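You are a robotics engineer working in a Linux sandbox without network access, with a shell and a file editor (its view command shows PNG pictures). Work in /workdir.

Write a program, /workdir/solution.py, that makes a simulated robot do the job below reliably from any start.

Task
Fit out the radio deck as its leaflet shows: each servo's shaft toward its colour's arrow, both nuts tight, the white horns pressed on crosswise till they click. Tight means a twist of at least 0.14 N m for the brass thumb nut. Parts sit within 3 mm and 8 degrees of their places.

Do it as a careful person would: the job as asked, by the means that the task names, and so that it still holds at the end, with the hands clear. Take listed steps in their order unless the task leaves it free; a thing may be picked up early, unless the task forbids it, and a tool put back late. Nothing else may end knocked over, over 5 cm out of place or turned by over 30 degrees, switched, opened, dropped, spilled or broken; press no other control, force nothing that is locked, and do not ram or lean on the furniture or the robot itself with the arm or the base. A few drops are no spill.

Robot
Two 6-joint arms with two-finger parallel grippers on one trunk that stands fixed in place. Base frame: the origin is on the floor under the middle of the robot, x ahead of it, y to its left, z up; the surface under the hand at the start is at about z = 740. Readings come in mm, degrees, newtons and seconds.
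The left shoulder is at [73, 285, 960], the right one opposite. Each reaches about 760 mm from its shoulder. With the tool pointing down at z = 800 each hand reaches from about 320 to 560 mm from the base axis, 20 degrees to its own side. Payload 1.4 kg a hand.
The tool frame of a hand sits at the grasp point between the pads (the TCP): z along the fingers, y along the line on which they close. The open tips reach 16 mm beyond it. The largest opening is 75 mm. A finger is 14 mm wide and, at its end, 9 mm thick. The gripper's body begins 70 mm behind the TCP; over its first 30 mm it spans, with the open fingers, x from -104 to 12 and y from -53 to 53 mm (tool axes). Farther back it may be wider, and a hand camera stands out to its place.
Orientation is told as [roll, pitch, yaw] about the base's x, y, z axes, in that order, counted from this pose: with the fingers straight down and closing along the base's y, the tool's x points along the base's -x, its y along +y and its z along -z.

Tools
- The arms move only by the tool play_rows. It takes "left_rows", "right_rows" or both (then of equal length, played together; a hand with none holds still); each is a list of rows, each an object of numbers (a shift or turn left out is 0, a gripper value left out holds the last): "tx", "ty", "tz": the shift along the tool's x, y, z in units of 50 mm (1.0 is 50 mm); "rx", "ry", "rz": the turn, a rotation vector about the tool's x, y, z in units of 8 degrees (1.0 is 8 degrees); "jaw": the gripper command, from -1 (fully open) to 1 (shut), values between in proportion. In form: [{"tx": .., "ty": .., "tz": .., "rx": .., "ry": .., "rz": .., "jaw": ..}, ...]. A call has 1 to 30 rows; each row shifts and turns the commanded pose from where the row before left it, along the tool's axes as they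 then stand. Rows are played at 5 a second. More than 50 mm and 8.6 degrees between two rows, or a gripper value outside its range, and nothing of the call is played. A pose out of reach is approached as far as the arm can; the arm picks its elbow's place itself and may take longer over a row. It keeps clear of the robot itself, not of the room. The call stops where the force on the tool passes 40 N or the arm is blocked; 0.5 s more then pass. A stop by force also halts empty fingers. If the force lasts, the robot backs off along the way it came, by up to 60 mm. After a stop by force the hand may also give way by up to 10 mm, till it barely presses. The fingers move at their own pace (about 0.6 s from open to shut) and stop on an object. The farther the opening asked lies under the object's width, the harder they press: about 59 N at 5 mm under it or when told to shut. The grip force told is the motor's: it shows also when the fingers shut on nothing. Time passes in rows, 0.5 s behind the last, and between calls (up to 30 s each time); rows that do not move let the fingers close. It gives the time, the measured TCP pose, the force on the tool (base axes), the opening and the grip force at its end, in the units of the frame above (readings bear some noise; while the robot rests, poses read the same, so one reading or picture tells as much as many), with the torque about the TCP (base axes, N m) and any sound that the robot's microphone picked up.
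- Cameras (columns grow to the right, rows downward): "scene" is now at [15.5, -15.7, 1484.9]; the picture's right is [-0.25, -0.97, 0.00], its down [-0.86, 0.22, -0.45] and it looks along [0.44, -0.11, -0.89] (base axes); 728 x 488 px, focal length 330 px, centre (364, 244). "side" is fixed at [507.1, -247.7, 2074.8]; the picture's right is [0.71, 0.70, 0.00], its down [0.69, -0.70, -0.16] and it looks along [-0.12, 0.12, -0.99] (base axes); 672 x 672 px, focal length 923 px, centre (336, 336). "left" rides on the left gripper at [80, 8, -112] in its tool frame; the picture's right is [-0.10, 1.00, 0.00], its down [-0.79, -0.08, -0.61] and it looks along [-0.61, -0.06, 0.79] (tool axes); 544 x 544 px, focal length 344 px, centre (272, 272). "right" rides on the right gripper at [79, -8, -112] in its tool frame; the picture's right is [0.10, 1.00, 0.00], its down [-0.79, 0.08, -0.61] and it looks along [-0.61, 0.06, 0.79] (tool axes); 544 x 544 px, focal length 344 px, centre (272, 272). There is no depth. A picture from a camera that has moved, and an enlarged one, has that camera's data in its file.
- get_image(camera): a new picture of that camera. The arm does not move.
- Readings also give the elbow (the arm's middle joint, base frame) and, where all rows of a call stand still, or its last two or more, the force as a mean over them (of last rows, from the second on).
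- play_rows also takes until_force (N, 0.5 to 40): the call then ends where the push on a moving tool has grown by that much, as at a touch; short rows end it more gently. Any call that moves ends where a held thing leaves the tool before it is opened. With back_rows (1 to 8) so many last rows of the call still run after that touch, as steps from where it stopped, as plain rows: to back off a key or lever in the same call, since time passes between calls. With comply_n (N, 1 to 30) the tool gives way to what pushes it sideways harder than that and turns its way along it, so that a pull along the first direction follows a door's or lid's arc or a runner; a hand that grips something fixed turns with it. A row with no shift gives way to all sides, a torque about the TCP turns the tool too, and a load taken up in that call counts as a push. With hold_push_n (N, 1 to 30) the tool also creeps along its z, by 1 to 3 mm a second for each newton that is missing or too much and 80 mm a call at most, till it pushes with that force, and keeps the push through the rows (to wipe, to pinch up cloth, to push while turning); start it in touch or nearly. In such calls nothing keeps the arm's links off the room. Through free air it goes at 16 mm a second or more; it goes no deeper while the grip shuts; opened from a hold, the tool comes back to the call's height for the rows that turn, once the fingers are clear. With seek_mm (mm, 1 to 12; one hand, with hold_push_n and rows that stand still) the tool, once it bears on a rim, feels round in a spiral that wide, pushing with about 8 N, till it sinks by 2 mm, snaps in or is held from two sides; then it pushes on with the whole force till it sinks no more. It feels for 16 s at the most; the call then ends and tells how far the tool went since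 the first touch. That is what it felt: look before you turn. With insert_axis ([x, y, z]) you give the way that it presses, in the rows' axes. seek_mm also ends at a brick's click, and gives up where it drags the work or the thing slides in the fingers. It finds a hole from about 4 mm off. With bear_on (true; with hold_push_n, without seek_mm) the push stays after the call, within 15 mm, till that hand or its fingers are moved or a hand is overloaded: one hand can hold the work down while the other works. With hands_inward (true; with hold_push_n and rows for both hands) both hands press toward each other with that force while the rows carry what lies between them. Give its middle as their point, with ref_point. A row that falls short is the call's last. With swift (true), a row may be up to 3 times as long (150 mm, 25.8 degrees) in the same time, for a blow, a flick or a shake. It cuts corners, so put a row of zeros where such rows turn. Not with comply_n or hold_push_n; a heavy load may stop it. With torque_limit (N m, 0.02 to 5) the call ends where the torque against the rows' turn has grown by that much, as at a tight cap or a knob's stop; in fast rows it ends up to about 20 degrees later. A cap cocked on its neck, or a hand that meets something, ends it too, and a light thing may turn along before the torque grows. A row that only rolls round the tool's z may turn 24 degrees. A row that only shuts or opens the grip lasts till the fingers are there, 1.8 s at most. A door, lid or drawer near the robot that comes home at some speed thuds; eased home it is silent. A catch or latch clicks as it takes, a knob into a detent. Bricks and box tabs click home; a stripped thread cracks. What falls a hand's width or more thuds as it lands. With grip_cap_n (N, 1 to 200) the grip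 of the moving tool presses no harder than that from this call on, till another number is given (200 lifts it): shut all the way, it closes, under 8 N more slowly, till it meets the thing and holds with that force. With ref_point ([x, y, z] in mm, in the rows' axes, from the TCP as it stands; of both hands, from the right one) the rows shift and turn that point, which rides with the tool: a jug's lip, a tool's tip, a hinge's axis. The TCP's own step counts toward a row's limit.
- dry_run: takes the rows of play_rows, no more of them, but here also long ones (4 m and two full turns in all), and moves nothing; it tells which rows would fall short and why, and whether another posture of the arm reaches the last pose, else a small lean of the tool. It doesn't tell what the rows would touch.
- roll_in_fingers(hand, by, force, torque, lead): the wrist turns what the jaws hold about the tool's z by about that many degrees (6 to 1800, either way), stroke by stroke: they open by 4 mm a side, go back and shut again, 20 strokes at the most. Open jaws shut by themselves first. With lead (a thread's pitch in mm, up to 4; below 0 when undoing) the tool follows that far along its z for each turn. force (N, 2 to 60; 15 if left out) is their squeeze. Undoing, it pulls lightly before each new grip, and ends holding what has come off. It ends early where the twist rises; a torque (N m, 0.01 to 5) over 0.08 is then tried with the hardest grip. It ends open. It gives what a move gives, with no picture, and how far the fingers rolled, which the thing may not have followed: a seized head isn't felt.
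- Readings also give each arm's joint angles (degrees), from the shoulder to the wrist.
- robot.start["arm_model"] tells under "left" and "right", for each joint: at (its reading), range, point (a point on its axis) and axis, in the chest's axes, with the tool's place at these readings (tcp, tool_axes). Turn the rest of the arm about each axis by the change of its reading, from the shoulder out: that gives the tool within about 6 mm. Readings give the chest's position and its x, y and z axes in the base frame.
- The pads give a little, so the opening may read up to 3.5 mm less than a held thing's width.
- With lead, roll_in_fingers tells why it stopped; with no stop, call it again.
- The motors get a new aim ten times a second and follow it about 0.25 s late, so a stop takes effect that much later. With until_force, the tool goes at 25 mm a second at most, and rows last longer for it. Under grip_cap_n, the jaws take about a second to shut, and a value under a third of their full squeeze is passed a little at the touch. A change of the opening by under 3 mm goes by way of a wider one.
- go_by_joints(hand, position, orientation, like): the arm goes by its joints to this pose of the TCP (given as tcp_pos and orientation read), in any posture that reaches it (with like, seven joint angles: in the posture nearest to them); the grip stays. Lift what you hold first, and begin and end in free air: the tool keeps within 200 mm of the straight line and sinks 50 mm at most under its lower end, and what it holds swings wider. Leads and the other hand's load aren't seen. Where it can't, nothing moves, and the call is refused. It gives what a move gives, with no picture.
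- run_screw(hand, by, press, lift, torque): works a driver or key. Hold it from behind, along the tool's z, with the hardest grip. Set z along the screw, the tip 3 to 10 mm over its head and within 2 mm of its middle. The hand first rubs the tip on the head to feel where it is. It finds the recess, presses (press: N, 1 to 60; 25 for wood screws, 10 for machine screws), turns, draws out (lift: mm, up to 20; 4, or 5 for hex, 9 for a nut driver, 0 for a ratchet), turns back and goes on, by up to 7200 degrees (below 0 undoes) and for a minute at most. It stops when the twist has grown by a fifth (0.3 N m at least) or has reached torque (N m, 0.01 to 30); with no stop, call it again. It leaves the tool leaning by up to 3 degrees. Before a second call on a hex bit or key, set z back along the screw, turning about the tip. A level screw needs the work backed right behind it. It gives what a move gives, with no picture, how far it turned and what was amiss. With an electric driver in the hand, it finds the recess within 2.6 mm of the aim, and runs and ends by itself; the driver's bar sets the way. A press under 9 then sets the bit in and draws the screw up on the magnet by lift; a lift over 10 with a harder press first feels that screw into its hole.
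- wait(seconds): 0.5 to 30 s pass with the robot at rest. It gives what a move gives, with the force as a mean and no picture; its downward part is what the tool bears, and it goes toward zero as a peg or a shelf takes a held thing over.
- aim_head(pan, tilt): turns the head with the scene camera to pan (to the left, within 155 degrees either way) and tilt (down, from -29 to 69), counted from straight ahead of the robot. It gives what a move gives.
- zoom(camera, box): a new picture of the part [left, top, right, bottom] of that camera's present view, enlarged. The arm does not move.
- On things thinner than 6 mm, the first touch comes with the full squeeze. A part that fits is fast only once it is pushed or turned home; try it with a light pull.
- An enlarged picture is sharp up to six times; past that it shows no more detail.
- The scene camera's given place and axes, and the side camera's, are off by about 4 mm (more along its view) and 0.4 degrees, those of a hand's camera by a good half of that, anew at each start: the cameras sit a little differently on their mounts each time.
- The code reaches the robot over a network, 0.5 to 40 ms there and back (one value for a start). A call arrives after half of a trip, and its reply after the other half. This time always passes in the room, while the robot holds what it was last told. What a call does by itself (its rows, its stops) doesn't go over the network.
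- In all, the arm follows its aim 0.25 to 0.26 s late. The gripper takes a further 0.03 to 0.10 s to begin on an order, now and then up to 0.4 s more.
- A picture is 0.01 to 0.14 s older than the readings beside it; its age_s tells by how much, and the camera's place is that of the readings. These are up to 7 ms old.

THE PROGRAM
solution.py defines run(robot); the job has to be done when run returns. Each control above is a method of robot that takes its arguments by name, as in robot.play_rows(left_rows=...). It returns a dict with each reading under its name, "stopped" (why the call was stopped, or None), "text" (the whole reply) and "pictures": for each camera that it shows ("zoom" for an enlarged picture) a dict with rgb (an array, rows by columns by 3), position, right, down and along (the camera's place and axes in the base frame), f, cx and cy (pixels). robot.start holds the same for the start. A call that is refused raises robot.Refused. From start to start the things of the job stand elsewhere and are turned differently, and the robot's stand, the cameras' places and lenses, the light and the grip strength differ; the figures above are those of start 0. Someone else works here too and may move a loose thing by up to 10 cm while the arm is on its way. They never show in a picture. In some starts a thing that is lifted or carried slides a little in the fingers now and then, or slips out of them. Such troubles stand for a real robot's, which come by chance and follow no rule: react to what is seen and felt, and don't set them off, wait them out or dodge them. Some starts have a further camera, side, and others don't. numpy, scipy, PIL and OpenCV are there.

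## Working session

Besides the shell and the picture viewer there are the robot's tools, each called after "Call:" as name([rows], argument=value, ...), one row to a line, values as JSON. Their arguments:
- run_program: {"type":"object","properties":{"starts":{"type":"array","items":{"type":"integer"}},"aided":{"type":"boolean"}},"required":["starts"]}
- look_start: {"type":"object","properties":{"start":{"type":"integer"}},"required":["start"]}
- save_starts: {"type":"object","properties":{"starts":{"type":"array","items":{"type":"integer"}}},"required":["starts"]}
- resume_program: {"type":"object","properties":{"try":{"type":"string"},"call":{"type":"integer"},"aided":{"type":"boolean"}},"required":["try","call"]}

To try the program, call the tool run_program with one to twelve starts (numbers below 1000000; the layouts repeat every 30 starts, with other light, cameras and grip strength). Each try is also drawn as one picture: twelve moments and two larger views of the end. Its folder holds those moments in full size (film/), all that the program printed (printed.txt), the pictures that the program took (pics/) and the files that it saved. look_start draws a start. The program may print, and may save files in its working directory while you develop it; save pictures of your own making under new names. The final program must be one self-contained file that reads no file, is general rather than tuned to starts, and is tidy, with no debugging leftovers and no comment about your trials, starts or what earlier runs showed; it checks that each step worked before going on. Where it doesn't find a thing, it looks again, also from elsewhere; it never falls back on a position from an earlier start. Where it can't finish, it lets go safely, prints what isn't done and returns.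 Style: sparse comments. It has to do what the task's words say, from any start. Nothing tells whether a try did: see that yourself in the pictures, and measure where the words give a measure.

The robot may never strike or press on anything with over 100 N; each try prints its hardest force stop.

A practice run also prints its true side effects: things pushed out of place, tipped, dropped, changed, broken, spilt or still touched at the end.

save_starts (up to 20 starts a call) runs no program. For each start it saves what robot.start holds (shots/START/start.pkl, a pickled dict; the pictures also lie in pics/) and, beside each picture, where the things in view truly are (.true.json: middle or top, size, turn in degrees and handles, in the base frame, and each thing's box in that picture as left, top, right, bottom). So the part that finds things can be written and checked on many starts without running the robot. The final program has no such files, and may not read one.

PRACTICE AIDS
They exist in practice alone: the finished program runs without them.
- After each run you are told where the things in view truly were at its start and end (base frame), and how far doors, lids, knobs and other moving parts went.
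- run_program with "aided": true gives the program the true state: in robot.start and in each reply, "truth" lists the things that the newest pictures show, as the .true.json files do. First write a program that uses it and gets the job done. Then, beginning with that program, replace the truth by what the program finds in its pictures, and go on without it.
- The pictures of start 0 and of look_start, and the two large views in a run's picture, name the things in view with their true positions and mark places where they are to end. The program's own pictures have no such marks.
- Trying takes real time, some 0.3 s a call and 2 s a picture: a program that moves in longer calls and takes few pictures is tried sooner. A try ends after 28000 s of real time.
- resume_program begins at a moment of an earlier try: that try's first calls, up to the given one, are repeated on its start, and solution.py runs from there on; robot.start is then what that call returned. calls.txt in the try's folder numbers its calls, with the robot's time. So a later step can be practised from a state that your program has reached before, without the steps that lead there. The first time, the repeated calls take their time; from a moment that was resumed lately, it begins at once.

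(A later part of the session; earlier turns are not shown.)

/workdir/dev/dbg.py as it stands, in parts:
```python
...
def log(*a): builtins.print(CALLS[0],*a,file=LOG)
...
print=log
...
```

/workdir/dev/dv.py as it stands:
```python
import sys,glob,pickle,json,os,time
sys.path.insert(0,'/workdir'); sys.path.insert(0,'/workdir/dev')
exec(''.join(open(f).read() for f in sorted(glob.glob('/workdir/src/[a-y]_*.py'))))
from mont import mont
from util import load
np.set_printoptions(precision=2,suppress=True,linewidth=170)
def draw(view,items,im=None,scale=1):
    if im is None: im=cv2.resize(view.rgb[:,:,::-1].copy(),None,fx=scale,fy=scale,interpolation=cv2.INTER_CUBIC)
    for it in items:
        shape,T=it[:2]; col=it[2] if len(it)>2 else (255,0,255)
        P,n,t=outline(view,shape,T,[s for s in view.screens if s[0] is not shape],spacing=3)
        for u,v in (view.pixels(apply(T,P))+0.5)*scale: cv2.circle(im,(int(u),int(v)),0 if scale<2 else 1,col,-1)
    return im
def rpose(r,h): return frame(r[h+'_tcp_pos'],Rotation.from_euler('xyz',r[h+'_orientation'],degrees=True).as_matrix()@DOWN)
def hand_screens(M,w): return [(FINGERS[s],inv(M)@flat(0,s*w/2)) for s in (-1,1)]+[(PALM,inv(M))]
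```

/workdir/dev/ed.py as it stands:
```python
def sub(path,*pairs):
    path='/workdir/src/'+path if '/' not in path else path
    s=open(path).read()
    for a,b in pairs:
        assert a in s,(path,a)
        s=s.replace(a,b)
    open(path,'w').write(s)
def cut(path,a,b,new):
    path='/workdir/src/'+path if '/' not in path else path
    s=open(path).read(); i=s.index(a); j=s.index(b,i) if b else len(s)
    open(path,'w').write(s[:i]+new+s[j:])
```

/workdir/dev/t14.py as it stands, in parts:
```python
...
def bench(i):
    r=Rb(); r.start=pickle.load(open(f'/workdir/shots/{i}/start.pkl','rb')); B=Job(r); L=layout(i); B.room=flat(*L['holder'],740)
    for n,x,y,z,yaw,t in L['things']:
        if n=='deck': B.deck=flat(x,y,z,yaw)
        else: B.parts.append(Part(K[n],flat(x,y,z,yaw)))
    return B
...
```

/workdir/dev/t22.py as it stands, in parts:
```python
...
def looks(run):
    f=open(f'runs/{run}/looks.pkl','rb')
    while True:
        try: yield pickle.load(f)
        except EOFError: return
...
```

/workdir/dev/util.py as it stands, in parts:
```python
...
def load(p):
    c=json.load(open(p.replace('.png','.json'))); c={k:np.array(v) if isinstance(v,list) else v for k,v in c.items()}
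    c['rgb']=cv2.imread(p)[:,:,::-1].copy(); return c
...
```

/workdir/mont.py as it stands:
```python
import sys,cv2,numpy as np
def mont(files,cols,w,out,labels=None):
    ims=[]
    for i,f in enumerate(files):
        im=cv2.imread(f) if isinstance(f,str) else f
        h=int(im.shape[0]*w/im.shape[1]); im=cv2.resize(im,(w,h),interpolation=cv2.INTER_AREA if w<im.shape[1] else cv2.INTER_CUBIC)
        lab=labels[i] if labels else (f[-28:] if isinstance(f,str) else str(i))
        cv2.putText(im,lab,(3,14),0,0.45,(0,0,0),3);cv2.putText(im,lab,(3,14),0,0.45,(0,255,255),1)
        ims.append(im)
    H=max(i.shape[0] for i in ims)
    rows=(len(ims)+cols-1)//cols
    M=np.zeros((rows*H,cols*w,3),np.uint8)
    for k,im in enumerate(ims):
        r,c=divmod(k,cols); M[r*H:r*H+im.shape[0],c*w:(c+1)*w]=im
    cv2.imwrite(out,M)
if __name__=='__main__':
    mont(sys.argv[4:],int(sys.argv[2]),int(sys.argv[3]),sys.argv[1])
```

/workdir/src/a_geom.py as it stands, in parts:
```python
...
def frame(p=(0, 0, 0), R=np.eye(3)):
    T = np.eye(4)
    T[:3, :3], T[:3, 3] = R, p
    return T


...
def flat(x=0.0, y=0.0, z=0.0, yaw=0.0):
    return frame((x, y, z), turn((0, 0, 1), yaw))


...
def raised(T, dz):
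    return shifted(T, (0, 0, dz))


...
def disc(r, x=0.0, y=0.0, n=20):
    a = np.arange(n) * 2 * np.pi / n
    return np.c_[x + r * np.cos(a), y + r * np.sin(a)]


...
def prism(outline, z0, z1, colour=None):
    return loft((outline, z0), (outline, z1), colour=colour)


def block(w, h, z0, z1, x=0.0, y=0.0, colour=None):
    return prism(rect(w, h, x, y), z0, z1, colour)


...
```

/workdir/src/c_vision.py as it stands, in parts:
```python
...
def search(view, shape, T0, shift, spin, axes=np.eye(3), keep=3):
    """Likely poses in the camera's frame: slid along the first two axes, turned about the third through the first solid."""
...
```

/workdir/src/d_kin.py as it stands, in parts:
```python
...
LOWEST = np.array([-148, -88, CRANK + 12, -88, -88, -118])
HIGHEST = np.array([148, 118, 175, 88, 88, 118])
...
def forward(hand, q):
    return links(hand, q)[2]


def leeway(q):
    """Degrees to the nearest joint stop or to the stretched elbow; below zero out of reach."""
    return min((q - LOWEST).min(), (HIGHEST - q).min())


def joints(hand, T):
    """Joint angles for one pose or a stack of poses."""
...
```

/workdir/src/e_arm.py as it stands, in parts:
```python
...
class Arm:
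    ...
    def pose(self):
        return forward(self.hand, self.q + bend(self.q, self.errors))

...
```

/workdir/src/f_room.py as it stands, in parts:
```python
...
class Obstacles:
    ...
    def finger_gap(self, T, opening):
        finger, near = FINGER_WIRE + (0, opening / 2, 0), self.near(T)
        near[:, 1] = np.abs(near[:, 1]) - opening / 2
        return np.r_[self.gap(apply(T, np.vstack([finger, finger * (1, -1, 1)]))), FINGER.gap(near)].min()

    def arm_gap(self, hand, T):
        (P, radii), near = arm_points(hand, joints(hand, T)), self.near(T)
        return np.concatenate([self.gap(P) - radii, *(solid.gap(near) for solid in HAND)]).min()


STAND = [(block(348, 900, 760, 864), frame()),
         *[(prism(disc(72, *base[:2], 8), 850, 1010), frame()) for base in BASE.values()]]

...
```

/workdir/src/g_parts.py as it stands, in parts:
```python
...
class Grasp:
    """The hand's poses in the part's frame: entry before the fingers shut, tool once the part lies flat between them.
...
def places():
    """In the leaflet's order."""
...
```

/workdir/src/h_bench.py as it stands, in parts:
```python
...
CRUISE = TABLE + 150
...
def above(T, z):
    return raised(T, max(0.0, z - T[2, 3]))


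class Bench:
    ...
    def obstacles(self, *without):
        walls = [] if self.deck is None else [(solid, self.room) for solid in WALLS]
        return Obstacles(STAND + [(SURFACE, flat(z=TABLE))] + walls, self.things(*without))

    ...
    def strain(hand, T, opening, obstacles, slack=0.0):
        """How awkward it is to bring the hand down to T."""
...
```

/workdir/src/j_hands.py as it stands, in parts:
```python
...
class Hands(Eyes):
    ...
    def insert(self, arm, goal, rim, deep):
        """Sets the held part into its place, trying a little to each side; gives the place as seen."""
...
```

View /workdir/tmp/m.png

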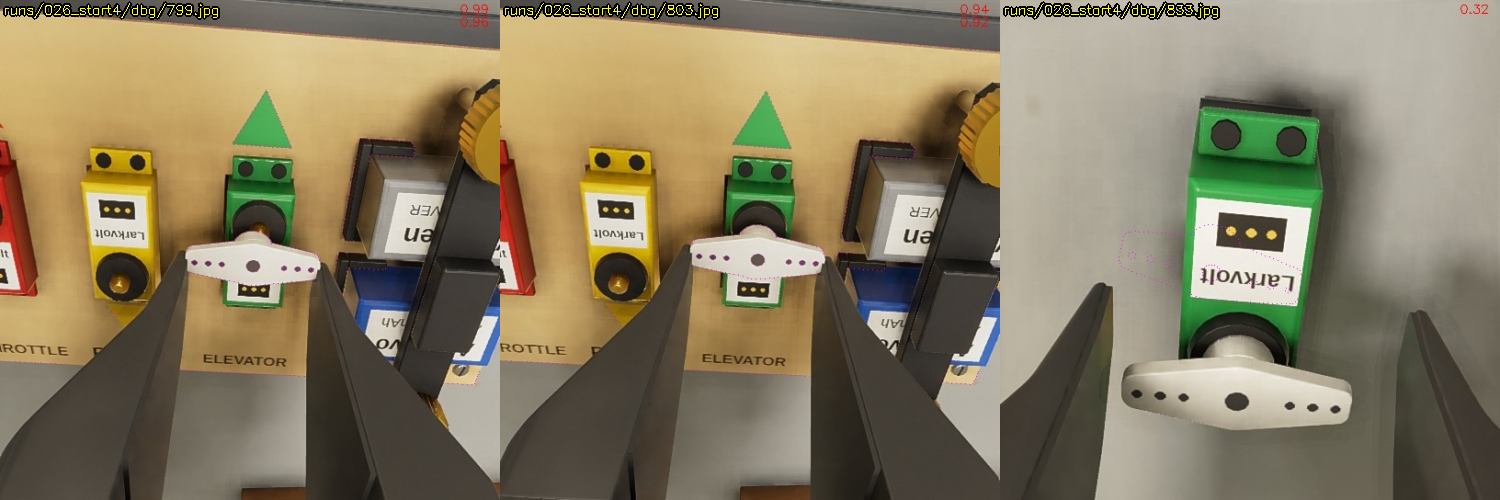

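```bash
cd /workdir && cat > dev/lg.sh <<'E'
#!/bin/bash
# lg.sh RUN FROM TO [width]
sed "s/play_rows //; s/'right_rows'/R/; s/'left_rows'/L/; s/stops so far.*//; s/; the commanded pose.*//; s/\(\.[0-9][0-9]\)[0-9][0-9]*/\1/g; s/  */ /g; s/'//g; s/(right hand)//" /workdir/runs/$1/log.txt | awk -v a=$2 -v b=$3 '$1>=a && $1<=b' | cut -c1-${4:-220}
E
dev/lg.sh 026_start4 512 531 | grep -v sight; echo; dev/lg.sh 026_start4 676 695 | grep -v sight;  echo; dev/lg.sh 026_start4 722 737 
```

```text
512 miss [ 0.4 2.1 2.7 -0.6 0.7 -0.2]
516 miss [-0.4 1.7 -0. -0. 0.3 0.3]
518 miss [ 0.4 0.1 0.1 0.2 0. -0. ]
518 enter [ 0.4 0.1 12.1 0.2 0. -0. ] [-0.9 -4.5 0.9]
519 enter [-0.1 0.2 9.6 0.3 -0.3 0.1] [-0.5 -4.5 -0.2]
520 enter [-0.4 -0.2 7.3 0.3 -0.3 -0. ] [-0.3 -4.1 -0.4]
521 enter [-0.3 -0.2 5.6 0.2 -0.4 0.1] [-0.1 -3.9 -0.9]
522 {R: 17, torque_limit: 0.2} [426.5, -107.9, 839.9] [-1.2, -0.3, -89.5] F [1.8, 0.9, 2.4] T [-0.04, -0.03, 0.03] w 20.1 54.6
526 == strokes right 32 180.0
530 fitted nut by the battery 0.20 [-0.4 0.3 4.4 -0.6 -0.3 0. ]
530 TROUBLE the nut by the battery is not on its stud

676 {R: 1, grip_cap_n: 200} [425.9, -111.7, 833.4] [0.3, -1.6, 144.2] F [1.1, 1.8, -0.3] T [-0.1, 0.16, -0.01] w 20.1 54.6
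677 {R: 30, torque_limit: 0.25} [425.9, -111.7, 834.0] [2.3, 0.9, 84.6] F [1.0, 0.3, 0.8] T [0.0, 0.2, 0.04] w 20.0 55.0
678 {R: 30, torque_limit: 0.25} [424.5, -112.6, 835.0] [1.2, 2.5, 25.2] F [-1.0, -0.8, 1.4] T [0.08, 0.04, 0.03] w 20.0 54.9
679 {R: 30, torque_limit: 0.25} [423.6, -111.0, 835.6] [-1.7, 2.4, -34.9] F [3.1, 0.3, 1.5] T [0.05, 0.09, 0.02] w 20.1 54.2
680 {R: 27, torque_limit: 0.25} [423.2, -109.4, 834.1] [-3.1, 0.8, -87.6] F [-0.5, -1.4, 1.6] T [0.0, -0.14, 0.0] w 20.1 55.4
680 stroke True False False
686 fitted nut by the battery 0.96 [-0.1 -0.3 0.1 -0.1 -0.1 -0.4]
690 {R: 1, grip_cap_n: 200} [441.8, -152.0, 836.4] [4.1, 4.7, 142.1] F [1.4, 0.8, 0.0] T [0.1, -0.04, 0.02] w 0.1 42.3
690 TROUBLE the fingers did not close on the nut by the battery
692 == strokes right 32 180.0
695 fitted nut by the battery 0.97 [-0.4 0.1 -0.3 -0.1 -0. -0.1]

722 {R: 1, grip_cap_n: 200} [337.8, -109.1, 831.9] [0.2, -1.8, 151.7] F [0.8, 1.2, 0.4] T [-0.18, 0.09, -0.05] w 20.5 55.5
723 {R: 30, torque_limit: 0.25} [339.9, -110.3, 832.5] [1.5, -0.1, 93.0] F [-0.7, -1.3, 0.7] T [-0.08, 0.2, 0.07] w 20.4 54.7
724 {R: 30, torque_limit: 0.25} [340.6, -111.2, 833.2] [1.0, 0.9, 33.0] F [-0.2, -0.9, -0.1] T [0.07, 0.04, 0.11] w 19.7 54.8
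725 {R: 30, torque_limit: 0.25} [339.6, -112.4, 833.8] [-0.6, 1.5, -27.1] F [3.1, 0.8, 2.4] T [-0.01, 0.04, 0.07] w 19.7 54.4
726 {R: 27, torque_limit: 0.25} [336.8, -110.7, 832.9] [-1.9, 0.4, -79.5] F [0.0, -0.1, 2.6] T [-0.05, -0.02, 0.09] w 19.6 54.5
726 stroke True False False
732 sight deck 0.44 [ 1.2 3.6 -8.6 -1.7 -5.2 -4.2]
732 sight deck 0.55 [-4.1 -6.2 0.6 -0.4 0.7 -2.6]
732 TROUBLE the deck is not where it was
737 sight deck 0.89 [-5.3 -6.6 0.3 0.4 0.2 -4. ]
737 == strokes right 32 180.0
```

```bash
cd /workdir && sed -n '672,692p;724,734p' runs/026_start4/calls.txt | cut -c1-200; python - <<'E'
import sys; sys.path.insert(0,'dev')
from dv import *
f=open('runs/026_start4/looks.pkl','rb')
while True:
    try: c,h,q,m,e=pickle.load(f)
    except EOFError: break
    if 655<c<740: print(c,q,forward(h,q)[:3,3])
E
python mont.py tmp/m.png 3 500 runs/026_start4/dbg/{686,732,530}.jpg
```

```text
672 978.6 s zoom
673 979.5 s play_rows
674 980.4 s play_rows
675 981.1 s play_rows
676 982.0 s play_rows
677 988.7 s play_rows
678 995.2 s play_rows
679 1001.7 s play_rows
680 1007.6 s play_rows
681 1008.4 s play_rows
682 1009.4 s play_rows
683 1015.9 s play_rows
684 1016.8 s play_rows
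685 1017.5 s play_rows
686 1017.6 s zoom
687 1018.5 s play_rows
688 1019.2 s play_rows
689 1019.9 s play_rows
690 1021.0 s play_rows
691 1021.9 s play_rows
692 1023.2 s play_rows
724 1117.7 s play_rows
725 1124.2 s play_rows
726 1130.6 s play_rows
727 1131.3 s play_rows
728 1132.2 s play_rows
729 1138.8 s play_rows
730 1139.7 s play_rows
731 1140.4 s play_rows
732 1140.4 s zoom
733 1141.6 s play_rows
734 1142.9 s play_rows
659 [  32.74   34.72   92.77   53.3    -1.51 -111.07] [ 427.7 -106.9  833.8]
672 [  32.66   35.45   92.16   53.45   -1.62 -111.36] [ 429.1 -106.2  831.3]
686 [  34.04   36.37   90.74   53.35   -6.37 -111.29] [422.2 -82.  828.6]
695 [  31.89   32.73   91.55   56.59    2.17 -111.47] [ 434.2 -122.6  854.7]
707 [  42.31   16.34  115.28   49.01   -1.26 -108.7 ] [ 328.5 -106.7  854. ]
719 [  40.82   21.87  114.86   44.92   -0.99 -110.41] [ 341.  -107.7  826.3]
732 [  40.88   21.42  115.12   44.8    -0.99 -110.74] [ 340.8 -107.3  827.8]
737 [21.04 14.99 82.58 78.48 -1.24 -2.06] [ 350.5 -186.1  999.4]
```

View /workdir/tmp/m.png

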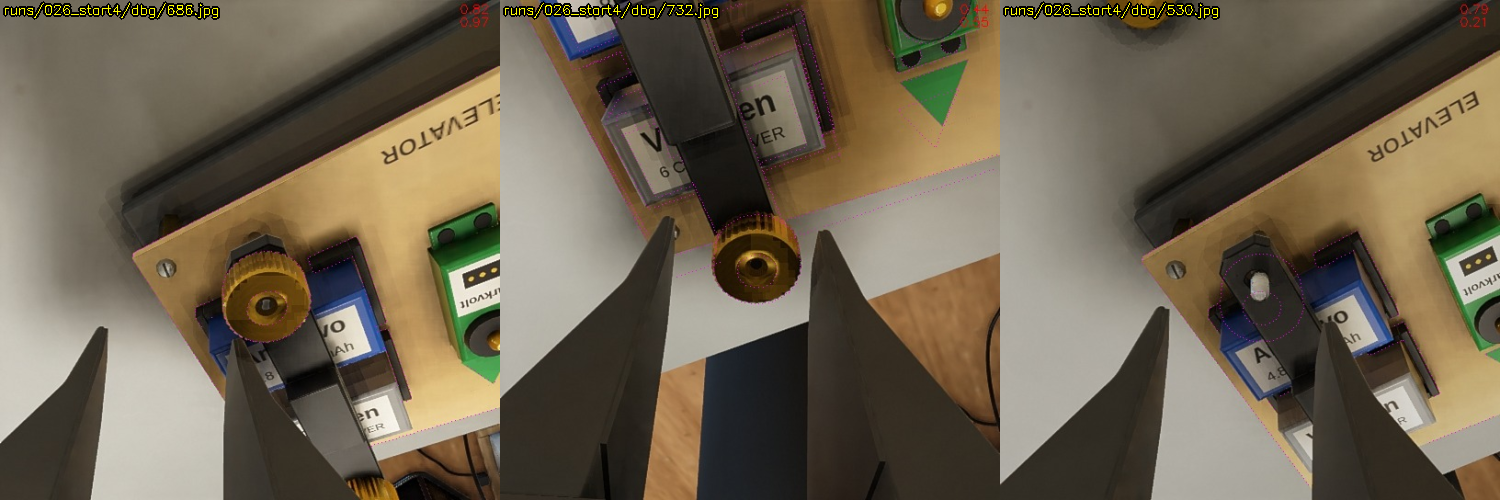

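```bash
cd /workdir && for s in 23 29; do echo "=== $s"; dev/lg.sh 026_start$s 370 2000 | grep "==\|TROUBLE\|fitted\|stopped" | awk '{k=$0; sub(/^[0-9]+ /,"",k); if(k!=p1&&k!=p2&&k!=p3&&k!=p4) print; p4=p3;p3=p2;p2=p1;p1=k}' | cut -c1-170 | awk '/fitted nut/{printf "%s:%s ",$1,$(NF-3); next}{print}' | head -60; done
```

```text
=== 23
370:2.2 380:1.5 390:0.9 392 == plan nut 4.18 (right, 21.4, -20, np.float64(35.4)) [ 244.9 -408.8 740. -0. 0. -8.6]
402 TROUBLE the fingers do not get down beside the nut
404 == plan nut 5.18 (right, 21.4, -20, np.float64(35.4)) [ 244.8 -406.8 740. -0. -0. 7.1]
404 == by relay 4.50
428 == strokes right 5 150.0
431:0.3 442:0. 449:-0.2 449 TROUBLE the nut by the battery is not on its stud
454:2.8 454 == plan nut 4.19 (right, 21.4, -25, np.float64(35.4)) [ 190.4 -323.6 816.8 0. -0. -92.9]
481 TROUBLE the deck is not where it was
482 {R: 4} [200.9, -324.5, 882.7] [-1.3, 26.3, -3.5] F [0.1, 0.6, 1.3] T [0.0, 0.02, -0.02] w 0.0 42.8 stopped in row 4 : the held thing left the tool
500 == plan nut inf [] [ 416.6 -127.4 740. 0. 0. 0.2]
500 == by relay inf
500 TROUBLE the nut cannot be reached
=== 29
376:1. 378 == plan nut 4.73 (right, 21.4, -25, np.float64(35.4)) [ 204.7 -328.7 740. -0. 0. -8.4]
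403 == strokes right 5 160.00
406:2.5 415:3.9 425:4.1 435:4.3 445:4.5 454:-0.8 464:-0.9 474:-0.8 484:-0.8 494:-0.7 503:4. 513:4.2 523:3.9 533:-0.6 543:-0.4 552:0.1 561:0.8 571:0.5 581:-0.8 591:0.2 595 stroke False False stopped in row 3 : the torque grew by the amount asked
600:2.8 607:-0.5 614:2.7 621:2.7 628:2.8 635:2.7 642:-0.7 649:-0.5 656:0.2 664:-0.1 667 stroke False False stopped in row 3 : the torque grew by the amount asked
672:-0.4 679:1.5 687:-0.5 694:1.7 696 stroke False False stopped in row 3 : the torque grew by the amount asked
701:-0.2 703 stroke True True stopped in row 5 : the torque grew by the amount asked
707 == strokes right 33 180.0
710:0.2 721:0.1 736:0.1 751:-0.5 756 stroke True True stopped in row 22 : the torque grew by the amount asked
760 == strokes right 5 160.00
763:1.7 765 TROUBLE the fingers did not close on the nut by the battery
770:-0.2 781:1.8 786 stroke False False stopped in row 3 : the torque grew by the amount asked
791:2.2 793 stroke True False stopped in row 15 : the torque grew by the amount asked
798:1. 802 stroke True True stopped in row 15 : the torque grew by the amount asked
806 == plan horn 0.23 (right, 36, 0, np.float64(50.0)) [ 349.5 -231.1 740. 0. 0. -25.2]
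835 fitted horn on the green servo 0.99 [-0.7 -0.3 0.5 -2.3 0.3 0.1]
835 == plan horn 3.69 (left, 36, 5, np.float64(50.0)) [483.1 41.2 740. -0. 0. -27.9]
882 fitted horn on the yellow servo 0.98 [-0.4 0.2 1.2 -2.7 0.2 -2. ]
882 == plan horn inf [] [ 480.1 -237. 749.5 -57.3 -170.6 -0. ]
882 == by relay 43.74
882 == relay horn right 12.2 45 True [ 480.1 -237. 749.5 -57.3 -170.6 -0. ] [ 392.9 -162.9 759.4 -76.6 -76.6 -64.3]
894 TROUBLE the fingers did not close on the horn
896 == plan horn inf [] [ 473.5 -236.7 749.5 -56.2 -171. -0. ]
896 == by relay 46.15
896 == relay horn right 36 45 True [ 473.5 -236.7 749.5 -56.2 -171. -0. ] [ 396.7 -161.9 752.7 -97.4 -26.1 21.9]
900 TROUBLE the horn is not where it was
905 fitted horn on the red servo 0.19 [ 0.7 -1.7 0.7 -2.3 -1.3 12.3]
909 == plan horn inf [] [ 480.5 -345.5 749.5 142.1 -110.5 -0. ]
909 == by relay 43.74
909 == relay horn right 12.2 -30 True [ 480.5 -345.5 749.5 142.1 -110.5 -0. ] [ 392.9 -162.8 759.8 -80.2 80.2 61.5]
919 TROUBLE the right arm was stopped on its way
924 fitted horn on the red servo 0.18 [ 0.3 -1.9 0.5 -2.4 -1.3 13. ]
986 == plan horn inf [] [ 503. -408.6 746.8 85.9 -41.9 -30.3]
986 == by relay inf
986 TROUBLE the horn cannot be reached
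```

```bash
cd /workdir && cat dev/e12.py; ls runs/025*/; head -c 2500 runs/025*/printed.txt; cat dev/t22.py | head -30
```

```text
def run(robot):
    arm=Arm(robot,'right'); rng=np.random.default_rng(0); out=[]
    obst=Obstacles(STAND,[])
    while len(out)<260:
        T=flat(rng.uniform(180,290),rng.uniform(-470,-30),rng.choice([760,830,890]),rng.uniform(-180,180))@frame(R=turn((0,1,0),-rng.uniform(-35,45))@DOWN)
        if leeway(joints('right',T))<2: continue
        g=min(obst.gaps('right',T,50))
        if not -5<g<45: continue
        S=shifted(T,(120,0,40))
        if leeway(joints('right',S))<2: continue
        q0,q1=arm.q,joints('right',S)
        path=[forward('right',q) for q in np.linspace(q0,q1,6)[1:]]+[T]
        rows=[dict(zip(("tx","ty","tz","rx","ry","rz"),(offset(inv(A)@B)/(50,50,50,8,8,8)).tolist())) for A,B in zip([arm.read]+path,path)]
        try: r=robot.dry_run(right_rows=rows)
        except robot.Refused as e: log('refused',e); continue
        if not out: log(r)
        out.append((T,g,r['text'])); log('%.0f'%g,r['text'][:200].replace('\n','|'))
    pickle.dump(out,open('dry.pkl','wb'))
calls.txt
dbg
dry.pkl
film
film.png
log.txt
looks.pkl
pics
printed.txt
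sights.pkl
solution.py
from dv import *
def looks(run):
    f=open(f'runs/{run}/looks.pkl','rb')
    while True:
        try: yield pickle.load(f)
        except EOFError: return
for run in sys.argv[1:]:
    js=sorted(glob.glob(f'runs/{run}/pics/*.json')); js=[j for j in js if not os.path.basename(j).startswith('000')]
    L=list(looks(run)); print(run,len(js),len(L), os.path.basename(js[5]))
    M={}; out=[]
    for j,(call,hand,q,mount,err) in zip(js,L):
        d=json.load(open(j)); told=frame(d['position'],Rotation.from_matrix(np.c_[d['right'],d['down'],d['along']]).as_matrix())
        m=inv(forward(hand,q))@told; M.setdefault(hand,m); e=offset(inv(M[hand])@m)
        out.append((call,norm(e[:3]),norm(e[3:]),d['age_s']))
    out=np.array(out); print(' median',np.median(out[:,1:],0),'90%',np.percentile(out[:,1:],90,axis=0),'big',out[out[:,1]>1.5][:8].round(1).tolist())
    print(' errors',L[-1][4],[l[4] for l in L if l[1]=='right'][-1])
```

```bash
cd /workdir && cat > dev/t24.py <<'E'
from dv import *
D=pickle.load(open(glob.glob('runs/025*/dry.pkl')[0],'rb'))
import re,collections
print(collections.Counter(re.sub(r'[-\d.]+','N',t)[:170] for _,_,t in D).most_common(6))
slab=Obstacles([(block(320,880,775,850),frame())],[]); cyl=Obstacles([(prism(disc(56,60,-300,16),850,1010),frame())],[])
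rows=[]
for T,g,t in D:
    bad='would fall short' in t
    rows.append((bad,slab.finger_gap(T,75),slab.arm_gap('right',T),cyl.finger_gap(T,75),cyl.arm_gap('right',T),T[2,3],slab.finger_gap(T,36)))
R=np.array(rows)
for k,name in ((1,'slab finger'),(2,'slab arm'),(3,'cyl finger'),(4,'cyl arm')):
    others=np.delete(R[:,1:5],k-1,1).min(1)
    s=R[(others>R[:,k]+3)]
    s=s[np.argsort(s[:,k])]
    print(name,' '.join(('%.0f'%r[k])+('X' if r[0] else '') for r in s))
E
python dev/t24.py
```

```text
[('every row is in reach', 151), ("right hand would fall short: row N (row N: the arm would meet the robot's body; short by N mm and N degrees; no clear posture reaches the last pose from here; it does wit", 26), ('right hand would fall short: row N, N (row N: the arm would meet the other arm; short by N mm and N degrees; no clear posture reaches the last pose from here; it does wit', 23), ("right hand would fall short: row N (row N: the arm would meet the robot's body; short by N mm and N degrees; no clear posture reaches the last pose from here)", 18), ('right hand would fall short: row N, N, N (row N: the arm would meet the other arm; short by N mm and N degrees; no clear posture reaches the last pose from here)', 14), ('right hand would fall short: row N, N, N (row N: the arm would meet the other arm; short by N mm and N degrees; no clear posture reaches the last pose from here; it does ', 9)]
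slab finger -13X -11X -11X -11X -11X -10X -10X -10X -10X -9X -9X -9X -9X -9X -8X -8X -7X -6X -6X -6X -5X -5X -4X -4X -3X -3X -3X -3X -2X -2X -1X -1X -0X 0X 1X 1X 2 2 2X 3X 3X 3 3X 3X 4 5X 5 5X 6X 6 6 7X 7X 7X 8 8X 8X 8X 8 9 9 9 10 10 11 11X 11 12 13X 13X 14 14 15 16 16 16 17 17 17X 17 18X 18 18 19X 19X 19 19X 19 20X 20 21 21 22 22 22 23X 23 23 23 23 23X 23X 23 23 23 23 23X 23 23 23X 23 23X 23 23X 23X 23 23 23X 23X 23 23X 23 23 24 24X 24 24X 24 24 24 24 24 24X 24 24 24X 24 25 25X 25 25X 25 26 26 27 27 27 28 28X 28 28 28X 29 29 30 30 30 30 31X 31 32 32 32X 32 32 32 33X 33 34 34 34X 35 35 35 35 36 36 37X 37X 38X 38 39 40X
slab arm -4X -4X -0X 5X 5 6 8X 8X 9 9 11 13 16 18X 21X 21 22 22X 23 25X 25 26 26 27 29 31 31 33X 33 35 36 40X 40 41
cyl finger -11X 6X 7 8X 14 17
cyl arm 0 3X 7 7 11X 15 21 23 25 25 25 34 38 40 42 48
```

```bash
cd /workdir && sed -i "s/    bad='would fall short' in t/    if 'other arm' in t: continue\n    bad='would fall short' in t/" dev/t24.py && cat >> dev/t24.py <<'E'
for T,g,t in D:
    if 'body' in t and 'other arm' not in t and min(slab.finger_gap(T,75),slab.arm_gap('right',T),cyl.finger_gap(T,75),cyl.arm_gap('right',T))>9:
        print(T[:3,3].round(),T[:3,2].round(2),T[:3,0].round(2),'%.0f %.0f %.0f %.0f'%(slab.finger_gap(T,75),slab.arm_gap('right',T),cyl.finger_gap(T,75),cyl.arm_gap('right',T)),t[28:110])
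E
python dev/t24.py | cut -c1-900
```

```text
[('every row is in reach', 151), ("right hand would fall short: row N (row N: the arm would meet the robot's body; short by N mm and N degrees; no clear posture reaches the last pose from here; it does wit", 26), ('right hand would fall short: row N, N (row N: the arm would meet the other arm; short by N mm and N degrees; no clear posture reaches the last pose from here; it does wit', 23), ("right hand would fall short: row N (row N: the arm would meet the robot's body; short by N mm and N degrees; no clear posture reaches the last pose from here)", 18), ('right hand would fall short: row N, N, N (row N: the arm would meet the other arm; short by N mm and N degrees; no clear posture reaches the last pose from here)', 14), ('right hand would fall short: row N, N, N (row N: the arm would meet the other arm; short by N mm and N degrees; no clear posture reaches the last pose from here; it d
slab finger -13X -11X -11X -11X -11X -10X -10X -10X -10X -9X -9X -9X -9X -8X -8X -7X -6X -6X -6X -5X -5X -4X -4X -3X -2X -2X -1X -0X 0X 1X 2 2 2X 3X 3 3X 4 5X 5 5X 6X 6 6 8 8X 8 9 9 9 10 10 11 11 12 14 14 15 16 16 16 17 17 17 18 18 19 19 20 21 21 22 22 22 23 23 23 23 23 23 23 23 23 23 23 23 23 23 23 23 23 24 24 24 24 24 24 24 24 24 24 25 25 25 26 26 27 27 27 28 28 28 29 29 30 30 30 30 31 32 32 32 32 32 33 34 34 35 35 35 35 36 36 38 39
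slab arm -4X 5 6 9 9 11 13 16 21 22 23 25 26 26 27 29 31 31 33 35 36 40 41
cyl finger -11X 6X 7 8X 14 17
cyl arm 0 3X 7 7 11X 15 21 23 25 25 25 34 38 40 42 48
[ 184. -157.  890.] [ 0.47  0.22 -0.86] [-0.78 -0.36 -0.52] 23 72 68 11  row 6 (row 6: the arm would meet the robot's body; short by 38.0 mm and 0.0 degre
```

```bash
cd /workdir && dev/lg.sh 026_start3 198 201 400 | grep stopped; python - <<'E'
import sys; sys.path.insert(0,'dev')
from ed import *
sub('f_room.py',("block(348, 900, 760, 864)","block(334, 894, 768, 857)"),("disc(72, *base[:2], 8)","disc(64, *base[:2], 12)"))
E
cat > dev/t23.py <<'E'
from t14 import *
for i in (23,29,3):
  B=bench(i)
  for pl in B.places[:8]:
    ps=[p for p in B.parts if p.kind is pl.kind and not p.fitted]
    if ps: ps[0].pose=B.deck@pl.pose; ps[0].fitted=True; pl.part=ps[0]
  for pl in B.places[7:8]:
    nut=pl.part; ob=B.obstacles(nut); print(nut.pose[:3,3])
    for lean in (-30,-20,-10,0,10,20):
        ring=[flat(*nut.pose[:3,3])@flat(yaw=-yaw)@Grasp(frame(),21.4,3,10,lean=lean).tool for yaw in np.arange(0,360,7.5)]
        s=''
        for T in ring:
            q=joints('right',T); lw=leeway(q)
            c='j' if lw<2 else 'J' if leeway(joints('right',above(T,CRUISE)))<0 else 'f' if ob.finger_gap(raised(T,2),33)<1.2 else 'a' if ob.arm_gap('right',raised(T,2))<4 else str(int(min(9,B.strain('right',T,33,ob))))
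            if c=='j': c='ABCDEF'[np.argmin(np.minimum(q-LOWEST,HIGHEST-q))]
            s+=c
        print('%3d'%lean,s[24:]+s[:24])
E
python dev/t23.py
```

```text
200 TROUBLE the right arm was stopped on its way
[ 193.51 -324.39  814.  ]
-30 CFFCCCffffffffff23332000000012333fffffffffffffCC
-20 FFFFFfffffffffff30000000000000003ffffffffffffffF
-10 FFFFFFFfffffffffff1006aaaaaaaa4ffffffffffffffFFF
  0 FFFFFFFFfffffffffff42aaaaaaaaaffffffffffffffFFFF
 10 FFFFFFFFFFfffffffffffaaaaaaaffffffffffffffFFFFFF
 20 FFFFFFFFFFFFfffffffffffaaaffffffffffffffFFFFFFFF
[ 207.51 -241.39  814.  ]
-30 CCfffffffffff40023332000000012333104fffffCCFFFFF
-20 FFfffffffffff10000000000000000000001ffffffFFFFFF
-10 FFFfffffffff0000000000000000000000000fffFFFFFFFF
  0 FFFFfffffff10000009aaaaa90000000000001fFFFFFFFFF
 10 FFFFFFfff420000008aaaaaaaa000000000002FFFFFFFFFF
 20 FFFFFFF2000000222aaaaaaaaa0000222221FFFFFFFFFFFF
[ 222. -252.  814.]
-30 FCCfffffffff0000233210001000123320000fffffCCFFFF
-20 FFFffffffffa0000000000000000000000000affffFFFFFF
-10 FFFFffffff00000000000000000000000000000ffFFFFFFF
  0 FFFFF53000000000000133233000000000000002FFFFFFFF
 10 FFFFFF2000000000003aaaaaaa000000000000FFFFFFFFFF
 20 FFFFFFFF1000000000aaaaaaaa10000000002FFFFFFFFFFF
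```

```bash
cd /workdir && for s in 1 3 13 21 29; do echo "== $s"; dev/lg.sh 026_start$s 0 2000 300 | awk '/torque grew/&&/\{/{print; next} /sight deck/{ if (sqrt($NF*$NF)>1.2 && $1>300) print }' | sed 's/stopped in //; s/: the torque grew by the amount asked//; s/torque_limit: //' | cut -c1-170; done
```

```text
== 1
428 {R: 17, 0.2} [274.7, -243.9, 837.6] [-1.7, -1.3, 9.9] F [-0.2, 0.9, 0.0] T [-0.18, 0.05, 0.03] w 20.3 53.2 row 4 
547 {R: 30, 0.25} [276.1, -244.5, 834.9] [-0.5, 4.0, 21.1] F [-0.3, -0.4, -0.5] T [0.0, -0.02, -0.02] w 19.7 52.7 row 30 
593 {R: 30, 0.25} [374.0, -234.0, 831.7] [4.5, -0.2, 123.3] F [0.9, 0.8, -0.1] T [-0.03, 0.07, -0.07] w 20.0 53.2 row 5 
603 {R: 30, 0.25} [279.4, -242.2, 831.7] [5.1, 0.4, 130.7] F [0.0, 0.1, 0.2] T [0.06, -0.08, 0.04] w 20.0 53.0 row 5 
== 3
541 sight deck 0.36 [-1.4 0.4 -2.4 -0.1 0.1 2.2]
541 sight deck 0.68 [ 8. 1.2 0.9 -0. 0.1 4.1]
547 {R: 30, 0.25} [230.3, -266.5, 836.4] [0.9, 11.4, -29.3] F [0.1, -0.3, 0.9] T [-0.06, 0.06, 0.03] w 19.7 56.0 row 28 
554 sight deck 0.87 [8.4 3. 0.5 0.2 0.2 4.4]
567 sight deck 0.32 [ 3.8 -1. 4.9 0.4 -2.1 3.9]
567 sight deck 0.91 [ 9.3 3.4 0.6 -0.1 0.1 4.3]
580 sight deck 0.27 [ 2.1 -2.8 2.4 0.8 -1. 3.6]
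580 sight deck 0.92 [ 8.8 3.1 0.4 -0.2 0.3 4.2]
594 sight deck 0.29 [ 2.5 -3.2 0.5 0.9 -1.9 3.6]
594 sight deck 0.89 [ 8.6 2.8 0.7 -0.4 0.4 4.2]
599 {R: 30, 0.25} [327.5, -257.0, 834.2] [1.2, 0.9, 120.7] F [-0.7, -0.5, 0.6] T [0.05, 0.02, -0.01] w 19.8 56.0 row 6 
606 sight deck 0.24 [-1.1 2. 1. 0.9 2.7 1.5]
606 sight deck 0.86 [ 8. 1.9 0.1 -0.6 0.3 4.5]
609 {R: 30, 0.25} [232.0, -262.1, 835.6] [0.6, 11.5, 80.9] F [1.9, 0.6, 1.1] T [0.01, 0.01, 0.03] w 19.8 56.4 row 3 
628 sight deck 0.65 [ 8.2 3.3 0.1 0.3 -1.3 2.9]
628 sight deck 0.79 [ 8.8 2.6 1. -0.9 0.4 4.1]
632 sight deck 0.89 [ 8.2 2.3 0.1 -0.3 -0. 4.4]
635 sight deck 0.66 [ 4.1 4.8 -2.9 1.9 -1.2 3.2]
635 sight deck 0.79 [ 7.8 1.6 1.2 -1. 0.4 4.3]
647 sight deck 0.69 [ 8.7 2.2 1.5 -1. -0.1 3.9]
665 sight deck 0.47 [ 7.2 2.1 -0.6 1.3 -1.3 2.5]
665 sight deck 0.73 [ 8.1 2. 0.6 -1.1 0.2 4.4]
668 sight deck 0.43 [ 7. 2.5 -1.2 2.2 -1.5 1.9]
668 sight deck 0.69 [ 8.8 2.8 0.4 -0.9 0.2 4.3]
682 sight deck 0.48 [ 6.5 2.9 -1.5 2.5 -1.6 2.1]
682 sight deck 0.71 [ 8. 2.5 0.3 -1.3 0.4 4.5]
723 sight deck 0.59 [ 7.6 2.4 1.2 -0.5 -0.3 3.8]
723 sight deck 0.83 [ 7.9 1.7 2.4 -1.5 -0.3 3.8]
727 sight deck 0.30 [ 5.2 2.5 0.7 -0.1 -1.3 2.6]
727 sight deck 0.82 [ 9.2 1.7 2.6 -1.7 -0.1 3.8]
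741 sight deck 0.96 [ 7.7 2.9 0.9 -0.3 0.2 4.4]
== 13
598 {R: 30, 0.25} [494.2, -8.0, 836.4] [-0.2, -22.3, -8.7] F [-0.3, -0.6, 1.4] T [0.12, -0.07, -0.01] w 19.8 50.5 row 24 
647 {R: 30, 0.25} [403.9, 3.2, 839.0] [-0.1, 2.8, 153.9] F [1.6, 0.5, 0.4] T [0.07, 0.03, -0.09] w 20.7 50.8 row 3 
659 {R: 30, 0.25} [498.5, -15.9, 837.9] [-2.2, -18.6, 95.8] F [-0.7, -1.6, -0.5] T [0.0, 0.1, 0.12] w 19.8 50.9 row 3 
== 21
474 {R: 9, 0.2} [292.5, -307.6, 845.4] [-0.2, 35.3, 20.7] F [-3.0, -0.5, 0.0] T [0.03, -1.02, 0.14] w 19.5 56.0 row 9 
481 sight deck 0.49 [-2.2 3.4 0.3 0.1 -0.1 -2.4]
494 sight deck 0.53 [-2.3 3.6 0.1 -0. -0.1 -2.7]
494 sight deck 0.77 [-3.8 5.3 0.2 -0.5 1. -4.1]
504 sight deck 0.52 [-2. 3.4 -0.6 -0.2 -0.5 -2.5]
515 sight deck 0.54 [-2.2 3.7 -0.2 -0.2 -0.2 -2.8]
515 sight deck 0.76 [-3.7 5.4 0.2 -0.5 1. -4.1]
527 sight deck 0.51 [-2.3 3.2 -0.2 -0.1 -0.3 -2.4]
539 sight deck 0.51 [-2.2 3. -0.4 -0. -0.5 -2.2]
551 sight deck 0.41 [-2. 2.1 0.4 0.3 -0.3 -1.5]
562 sight deck 0.46 [-2.2 3.2 -0.3 0.2 -0.4 -2.4]
576 sight deck 0.53 [-1.9 3.6 0. 0.2 -0.4 -2.6]
576 sight deck 0.83 [-3.5 5.5 0.5 -0.5 0.8 -4.1]
590 sight deck 0.55 [-2.3 2.9 0.1 -0.3 -0.1 -2.4]
590 sight deck 0.85 [-3.7 5.3 0.3 -0.5 0.9 -4.1]
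597 {R: 30, 0.25} [290.8, -308.5, 833.9] [-1.8, 2.0, -62.1] F [0.3, 0.0, -0.1] T [0.01, -0.03, -0.04] w 19.8 55.4 row 28 
604 sight deck 0.89 [-3. 5.6 0.6 -0.3 -0.1 -3.7]
617 sight deck 0.87 [-2.3 5.8 0.8 -0.2 -0. -3.9]
628 sight deck 0.90 [-2.4 5.6 0.6 -0.4 -0. -3.8]
642 sight deck 0.91 [-2.2 5.2 0.7 -0.4 -0.1 -3.9]
647 {R: 30, 0.25} [383.4, -317.7, 833.2] [0.8, 0.8, 102.2] F [-0.6, 0.3, 0.0] T [-0.04, 0.09, -0.05] w 19.7 56.3 row 5 
654 sight deck 0.43 [-1.2 2.8 -0.4 0.1 -0.4 -2.2]
654 sight deck 0.82 [-4.5 5.2 -0. -0.6 1.1 -4.1]
660 {R: 30, 0.25} [287.2, -311.9, 832.6] [1.5, 0.5, 108.5] F [0.5, -1.2, 0.9] T [0.03, 0.01, 0.03] w 20.4 55.6 row 3 
684 sight deck 0.73 [-2.9 5.2 1.7 -0.6 0.4 -4.1]
697 sight deck 0.58 [-2.2 5.4 1.4 -0.2 0.6 -3.5]
697 sight deck 0.78 [-2.1 5.6 1.3 -0.6 0. -4.2]
712 sight deck 0.19 [-0.9 -0. 1.5 -0.7 -0.6 1.3]
712 sight deck 0.79 [-2.7 5.8 1. -0.6 0.2 -4.4]
716 sight deck 0.82 [-2.5 6.1 1.1 -0.5 0.3 -4.4]
746 sight deck 0.83 [-3.5 5.8 1.1 -0.5 0.3 -4.2]
750 sight deck 0.84 [-3.5 5.6 0.9 -0.5 0.3 -4.1]
780 sight deck 0.62 [-2.2 4.2 2.4 -0. 0.3 -4.1]
788 sight deck 0.65 [-3.4 6.7 1. -0. 0.3 -3.8]
788 sight deck 0.83 [-3.2 6.4 1.6 -1. 0.5 -3.8]
807 sight deck 0.78 [-2.4 5.8 2.8 -1. -0.3 -3.9]
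== 29
770 sight deck 0.99 [ 1.2 0.1 0.1 -0.1 0.4 1.3]
781 sight deck 1.00 [ 1.6 -0.9 0. -0.6 0.4 1.4]
791 sight deck 1.00 [ 1.6 -0.4 -0.2 -0.7 0.3 1.4]
798 sight deck 1.00 [ 1.7 -1. -0.4 -1.1 0.3 1.3]
868 sight deck 0.45 [-0.5 1.3 -3.2 -2.2 2.5 1.9]
```

```bash
cd /workdir && python mont.py tmp/m.png 4 420 runs/026_start29/dbg/{445,454,635,642}.jpg runs/026_start23/dbg/{431,449,454}.jpg runs/026_start13/dbg/808.jpg; dev/lg.sh 026_start29 445 454 | grep "sight\|fitted"; dev/lg.sh 026_start13 800 812; dev/lg.sh 026_start13 420 432
```

```text
445 sight deck 0.99 [ 0.7 -1.9 0.3 -0. 0.3 0.4]
445 sight nut 0.97 [-0.1 -0.1 0.2 -0.8 -0.3 0.1]
445 fitted nut by the battery 0.97 [-0.2 -0.1 4.5 -0.8 -0.3 0.1]
454 sight deck 1.00 [ 0.9 -1.5 0.3 -0.1 0.4 0.3]
454 sight nut 0.97 [-0.1 -0.1 -0.1 -0.8 -0.4 0. ]
454 fitted nut by the battery 0.97 [-0.2 -0.1 4.4 -0.8 -0.4 0. ]
800 enter [ 0.4 -0.9 4.9 -0.2 0. 0.2] [-2.6 2.2 -7.7]
801 enter [ 0.7 1.4 2.4 0.1 -0.1 -0. ] [-0.9 1.7 -6.4]
802 {L: 2} [413.1, -148.5, 823.7] [-1.9, -30.8, -8.3] F [0.6, -1.6, 1.2] T [0.01, 0.01, 0.02] w 34.4 51.2 heard: snap
808 sight deck 0.51 [-1.5 3.3 6.7 0.6 0.9 -0.2]
808 sight deck 0.56 [-2.3 -1.6 5.1 1.1 0.5 -0.3]
808 TROUBLE the deck is not where it was
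423 sight deck 0.99 [ 1.1 0.8 0.1 0.2 -0.1 0.1]
423 sight nut 0.98 [-0.3 0. -0.5 -0.4 0.2 -0.3]
423 fitted nut by the battery 0.97 [-0.3 0.1 4.5 -0.4 0.2 -0.3]
428 {R: 1, grip_cap_n: 40} [501.9, -16.2, 849.6] [-2.8, -18.6, 95.3] F [-5.9, -3.9, 0.1] T [0.0, -0.05, 0.0] w 0.1 17.2 stopped in row 1 : the held thing left the tool
428 TROUBLE the fingers did not close on the nut by the battery
430 == strokes right 18 159.99
```

```bash
cd /workdir && cat > dev/nuts.py <<'E'
import sys,re
for run in sys.argv[1:]:
    out=[]
    for l in open(f'/workdir/runs/{run}/log.txt'):
        c=l.split()[0]
        if 'fitted nut' in l: out.append('%s:%s'%(c,re.findall(r'-?[\d.]+',l[l.index('['):])[2]))
        elif '== strokes' in l: out.append('\n  ['+' '.join(l.split()[3:5])+']')
        elif l.split()[1:2]==['stroke'] and 'row' in l: out.append('(%s row %s %s)'%('careful' if l.split()[2]=='True' else 'fast',re.search(r'row (\d+)',l)[1],'T' if 'torque' in l else l.split(':')[-1][:30].strip()))
        elif 'TROUBLE' in l and 'nut' in l: out.append('!'+l[l.index('TROUBLE')+12:].strip()[:30])
    print(run,' '.join(out))
E
python dev/nuts.py 026_start{29,23,1,13,21}
```

```text
026_start29 
  [right 33] 315:4.4 325:3.3 335:3.1 346:2.6 356:2.1 366:1.5 376:1. 
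  [right 5] 406:2.5 415:3.9 425:4.1 435:4.3 445:4.5 454:4.4 464:4.4 474:4.1 484:3.9 494:4.1 503:4. 513:4.2 523:3.9 533:3.2 543:2.4 552:2.1 561:0.8 571:0.5 581:3. 591:2.2 (fast row 3 T) 600:2.8 607:3.3 614:2.7 621:2.7 628:2.8 635:2.7 642:2.5 649:2.8 656:1.7 664:2.5 (fast row 3 T) 672:2.4 679:1.5 687:2.3 694:1.7 (fast row 3 T) 701:1.7 (careful row 5 T) 
  [right 33] 710:1. 721:0.4 736:0.1 751:-0.5 (careful row 22 T) 
  [right 5] 763:0.1 !fingers did not close on the n 
  [right 5] 770:1.2 781:1.8 (fast row 3 T) 791:2.2 (careful row 15 T) 798:1. (careful row 15 T)
026_start23 
  [right 33] 337:3.9 348:3.2 359:2.6 370:2.2 380:1.5 390:0.9 !fingers do not get down beside 
  [right 5] 431:5.7 442:5.4 449:5.4 !nut by the battery is not on i 454:2.8 !nut cannot be reached !nut cannot be reached !nut cannot be reached !nut cannot be reached !nut cannot be reached !nut cannot be reached !nut cannot be reached
026_start1 
  [right 32] 336:3.6 349:3.2 360:2.7 369:2.3 379:1.8 389:1.3 400:0.5 
  [right 33] 435:4.1 445:3.2 455:2.5 465:2.1 475:1.6 487:1. 499:0.6 513:0. 527:-0.7 541:-0.8 (careful row 30 T) 
  [right 32] 554:0.6 566:-0.3 579:-0.5 591:-1.1 (careful row 5 T) 
  [right 33] 600:-0.8 (careful row 5 T)
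026_start13 
  [right 32] 304:3.6 317:3.6 329:2.9 341:2.5 353:1.9 366:1.4 378:0.9 
  [right 18] 423:4.5 !fingers did not close on the n 
  [right 18] 433:4.4 443:4.2 452:3.8 462:3.5 472:3.3 481:2.9 490:2.6 497:2.4 507:2.1 514:1.8 523:1.6 531:1.4 539:1.2 549:0.7 559:0.6 570:0.1 580:-0.3 592:-0.2 (careful row 24 T) 
  [right 32] 605:1. 615:0.4 629:-0. 643:-0.4 (careful row 3 T) 
  [right 18] 655:-0.5 (careful row 3 T)
026_start21 
  [right 32] 380:3.7 390:3.3 400:2.9 412:2.4 421:1.8 432:1.3 444:1. 
  [right 32] 481:4.5 494:3.9 504:3.3 515:3. 527:2.2 539:1.7 551:1.2 562:0.5 576:0.1 590:0.2 (careful row 28 T) 
  [right 32] 604:0.3 617:0.4 628:-0. 642:-0.4 (careful row 5 T) 
  [right 32] 654:0.5 (careful row 3 T)
```

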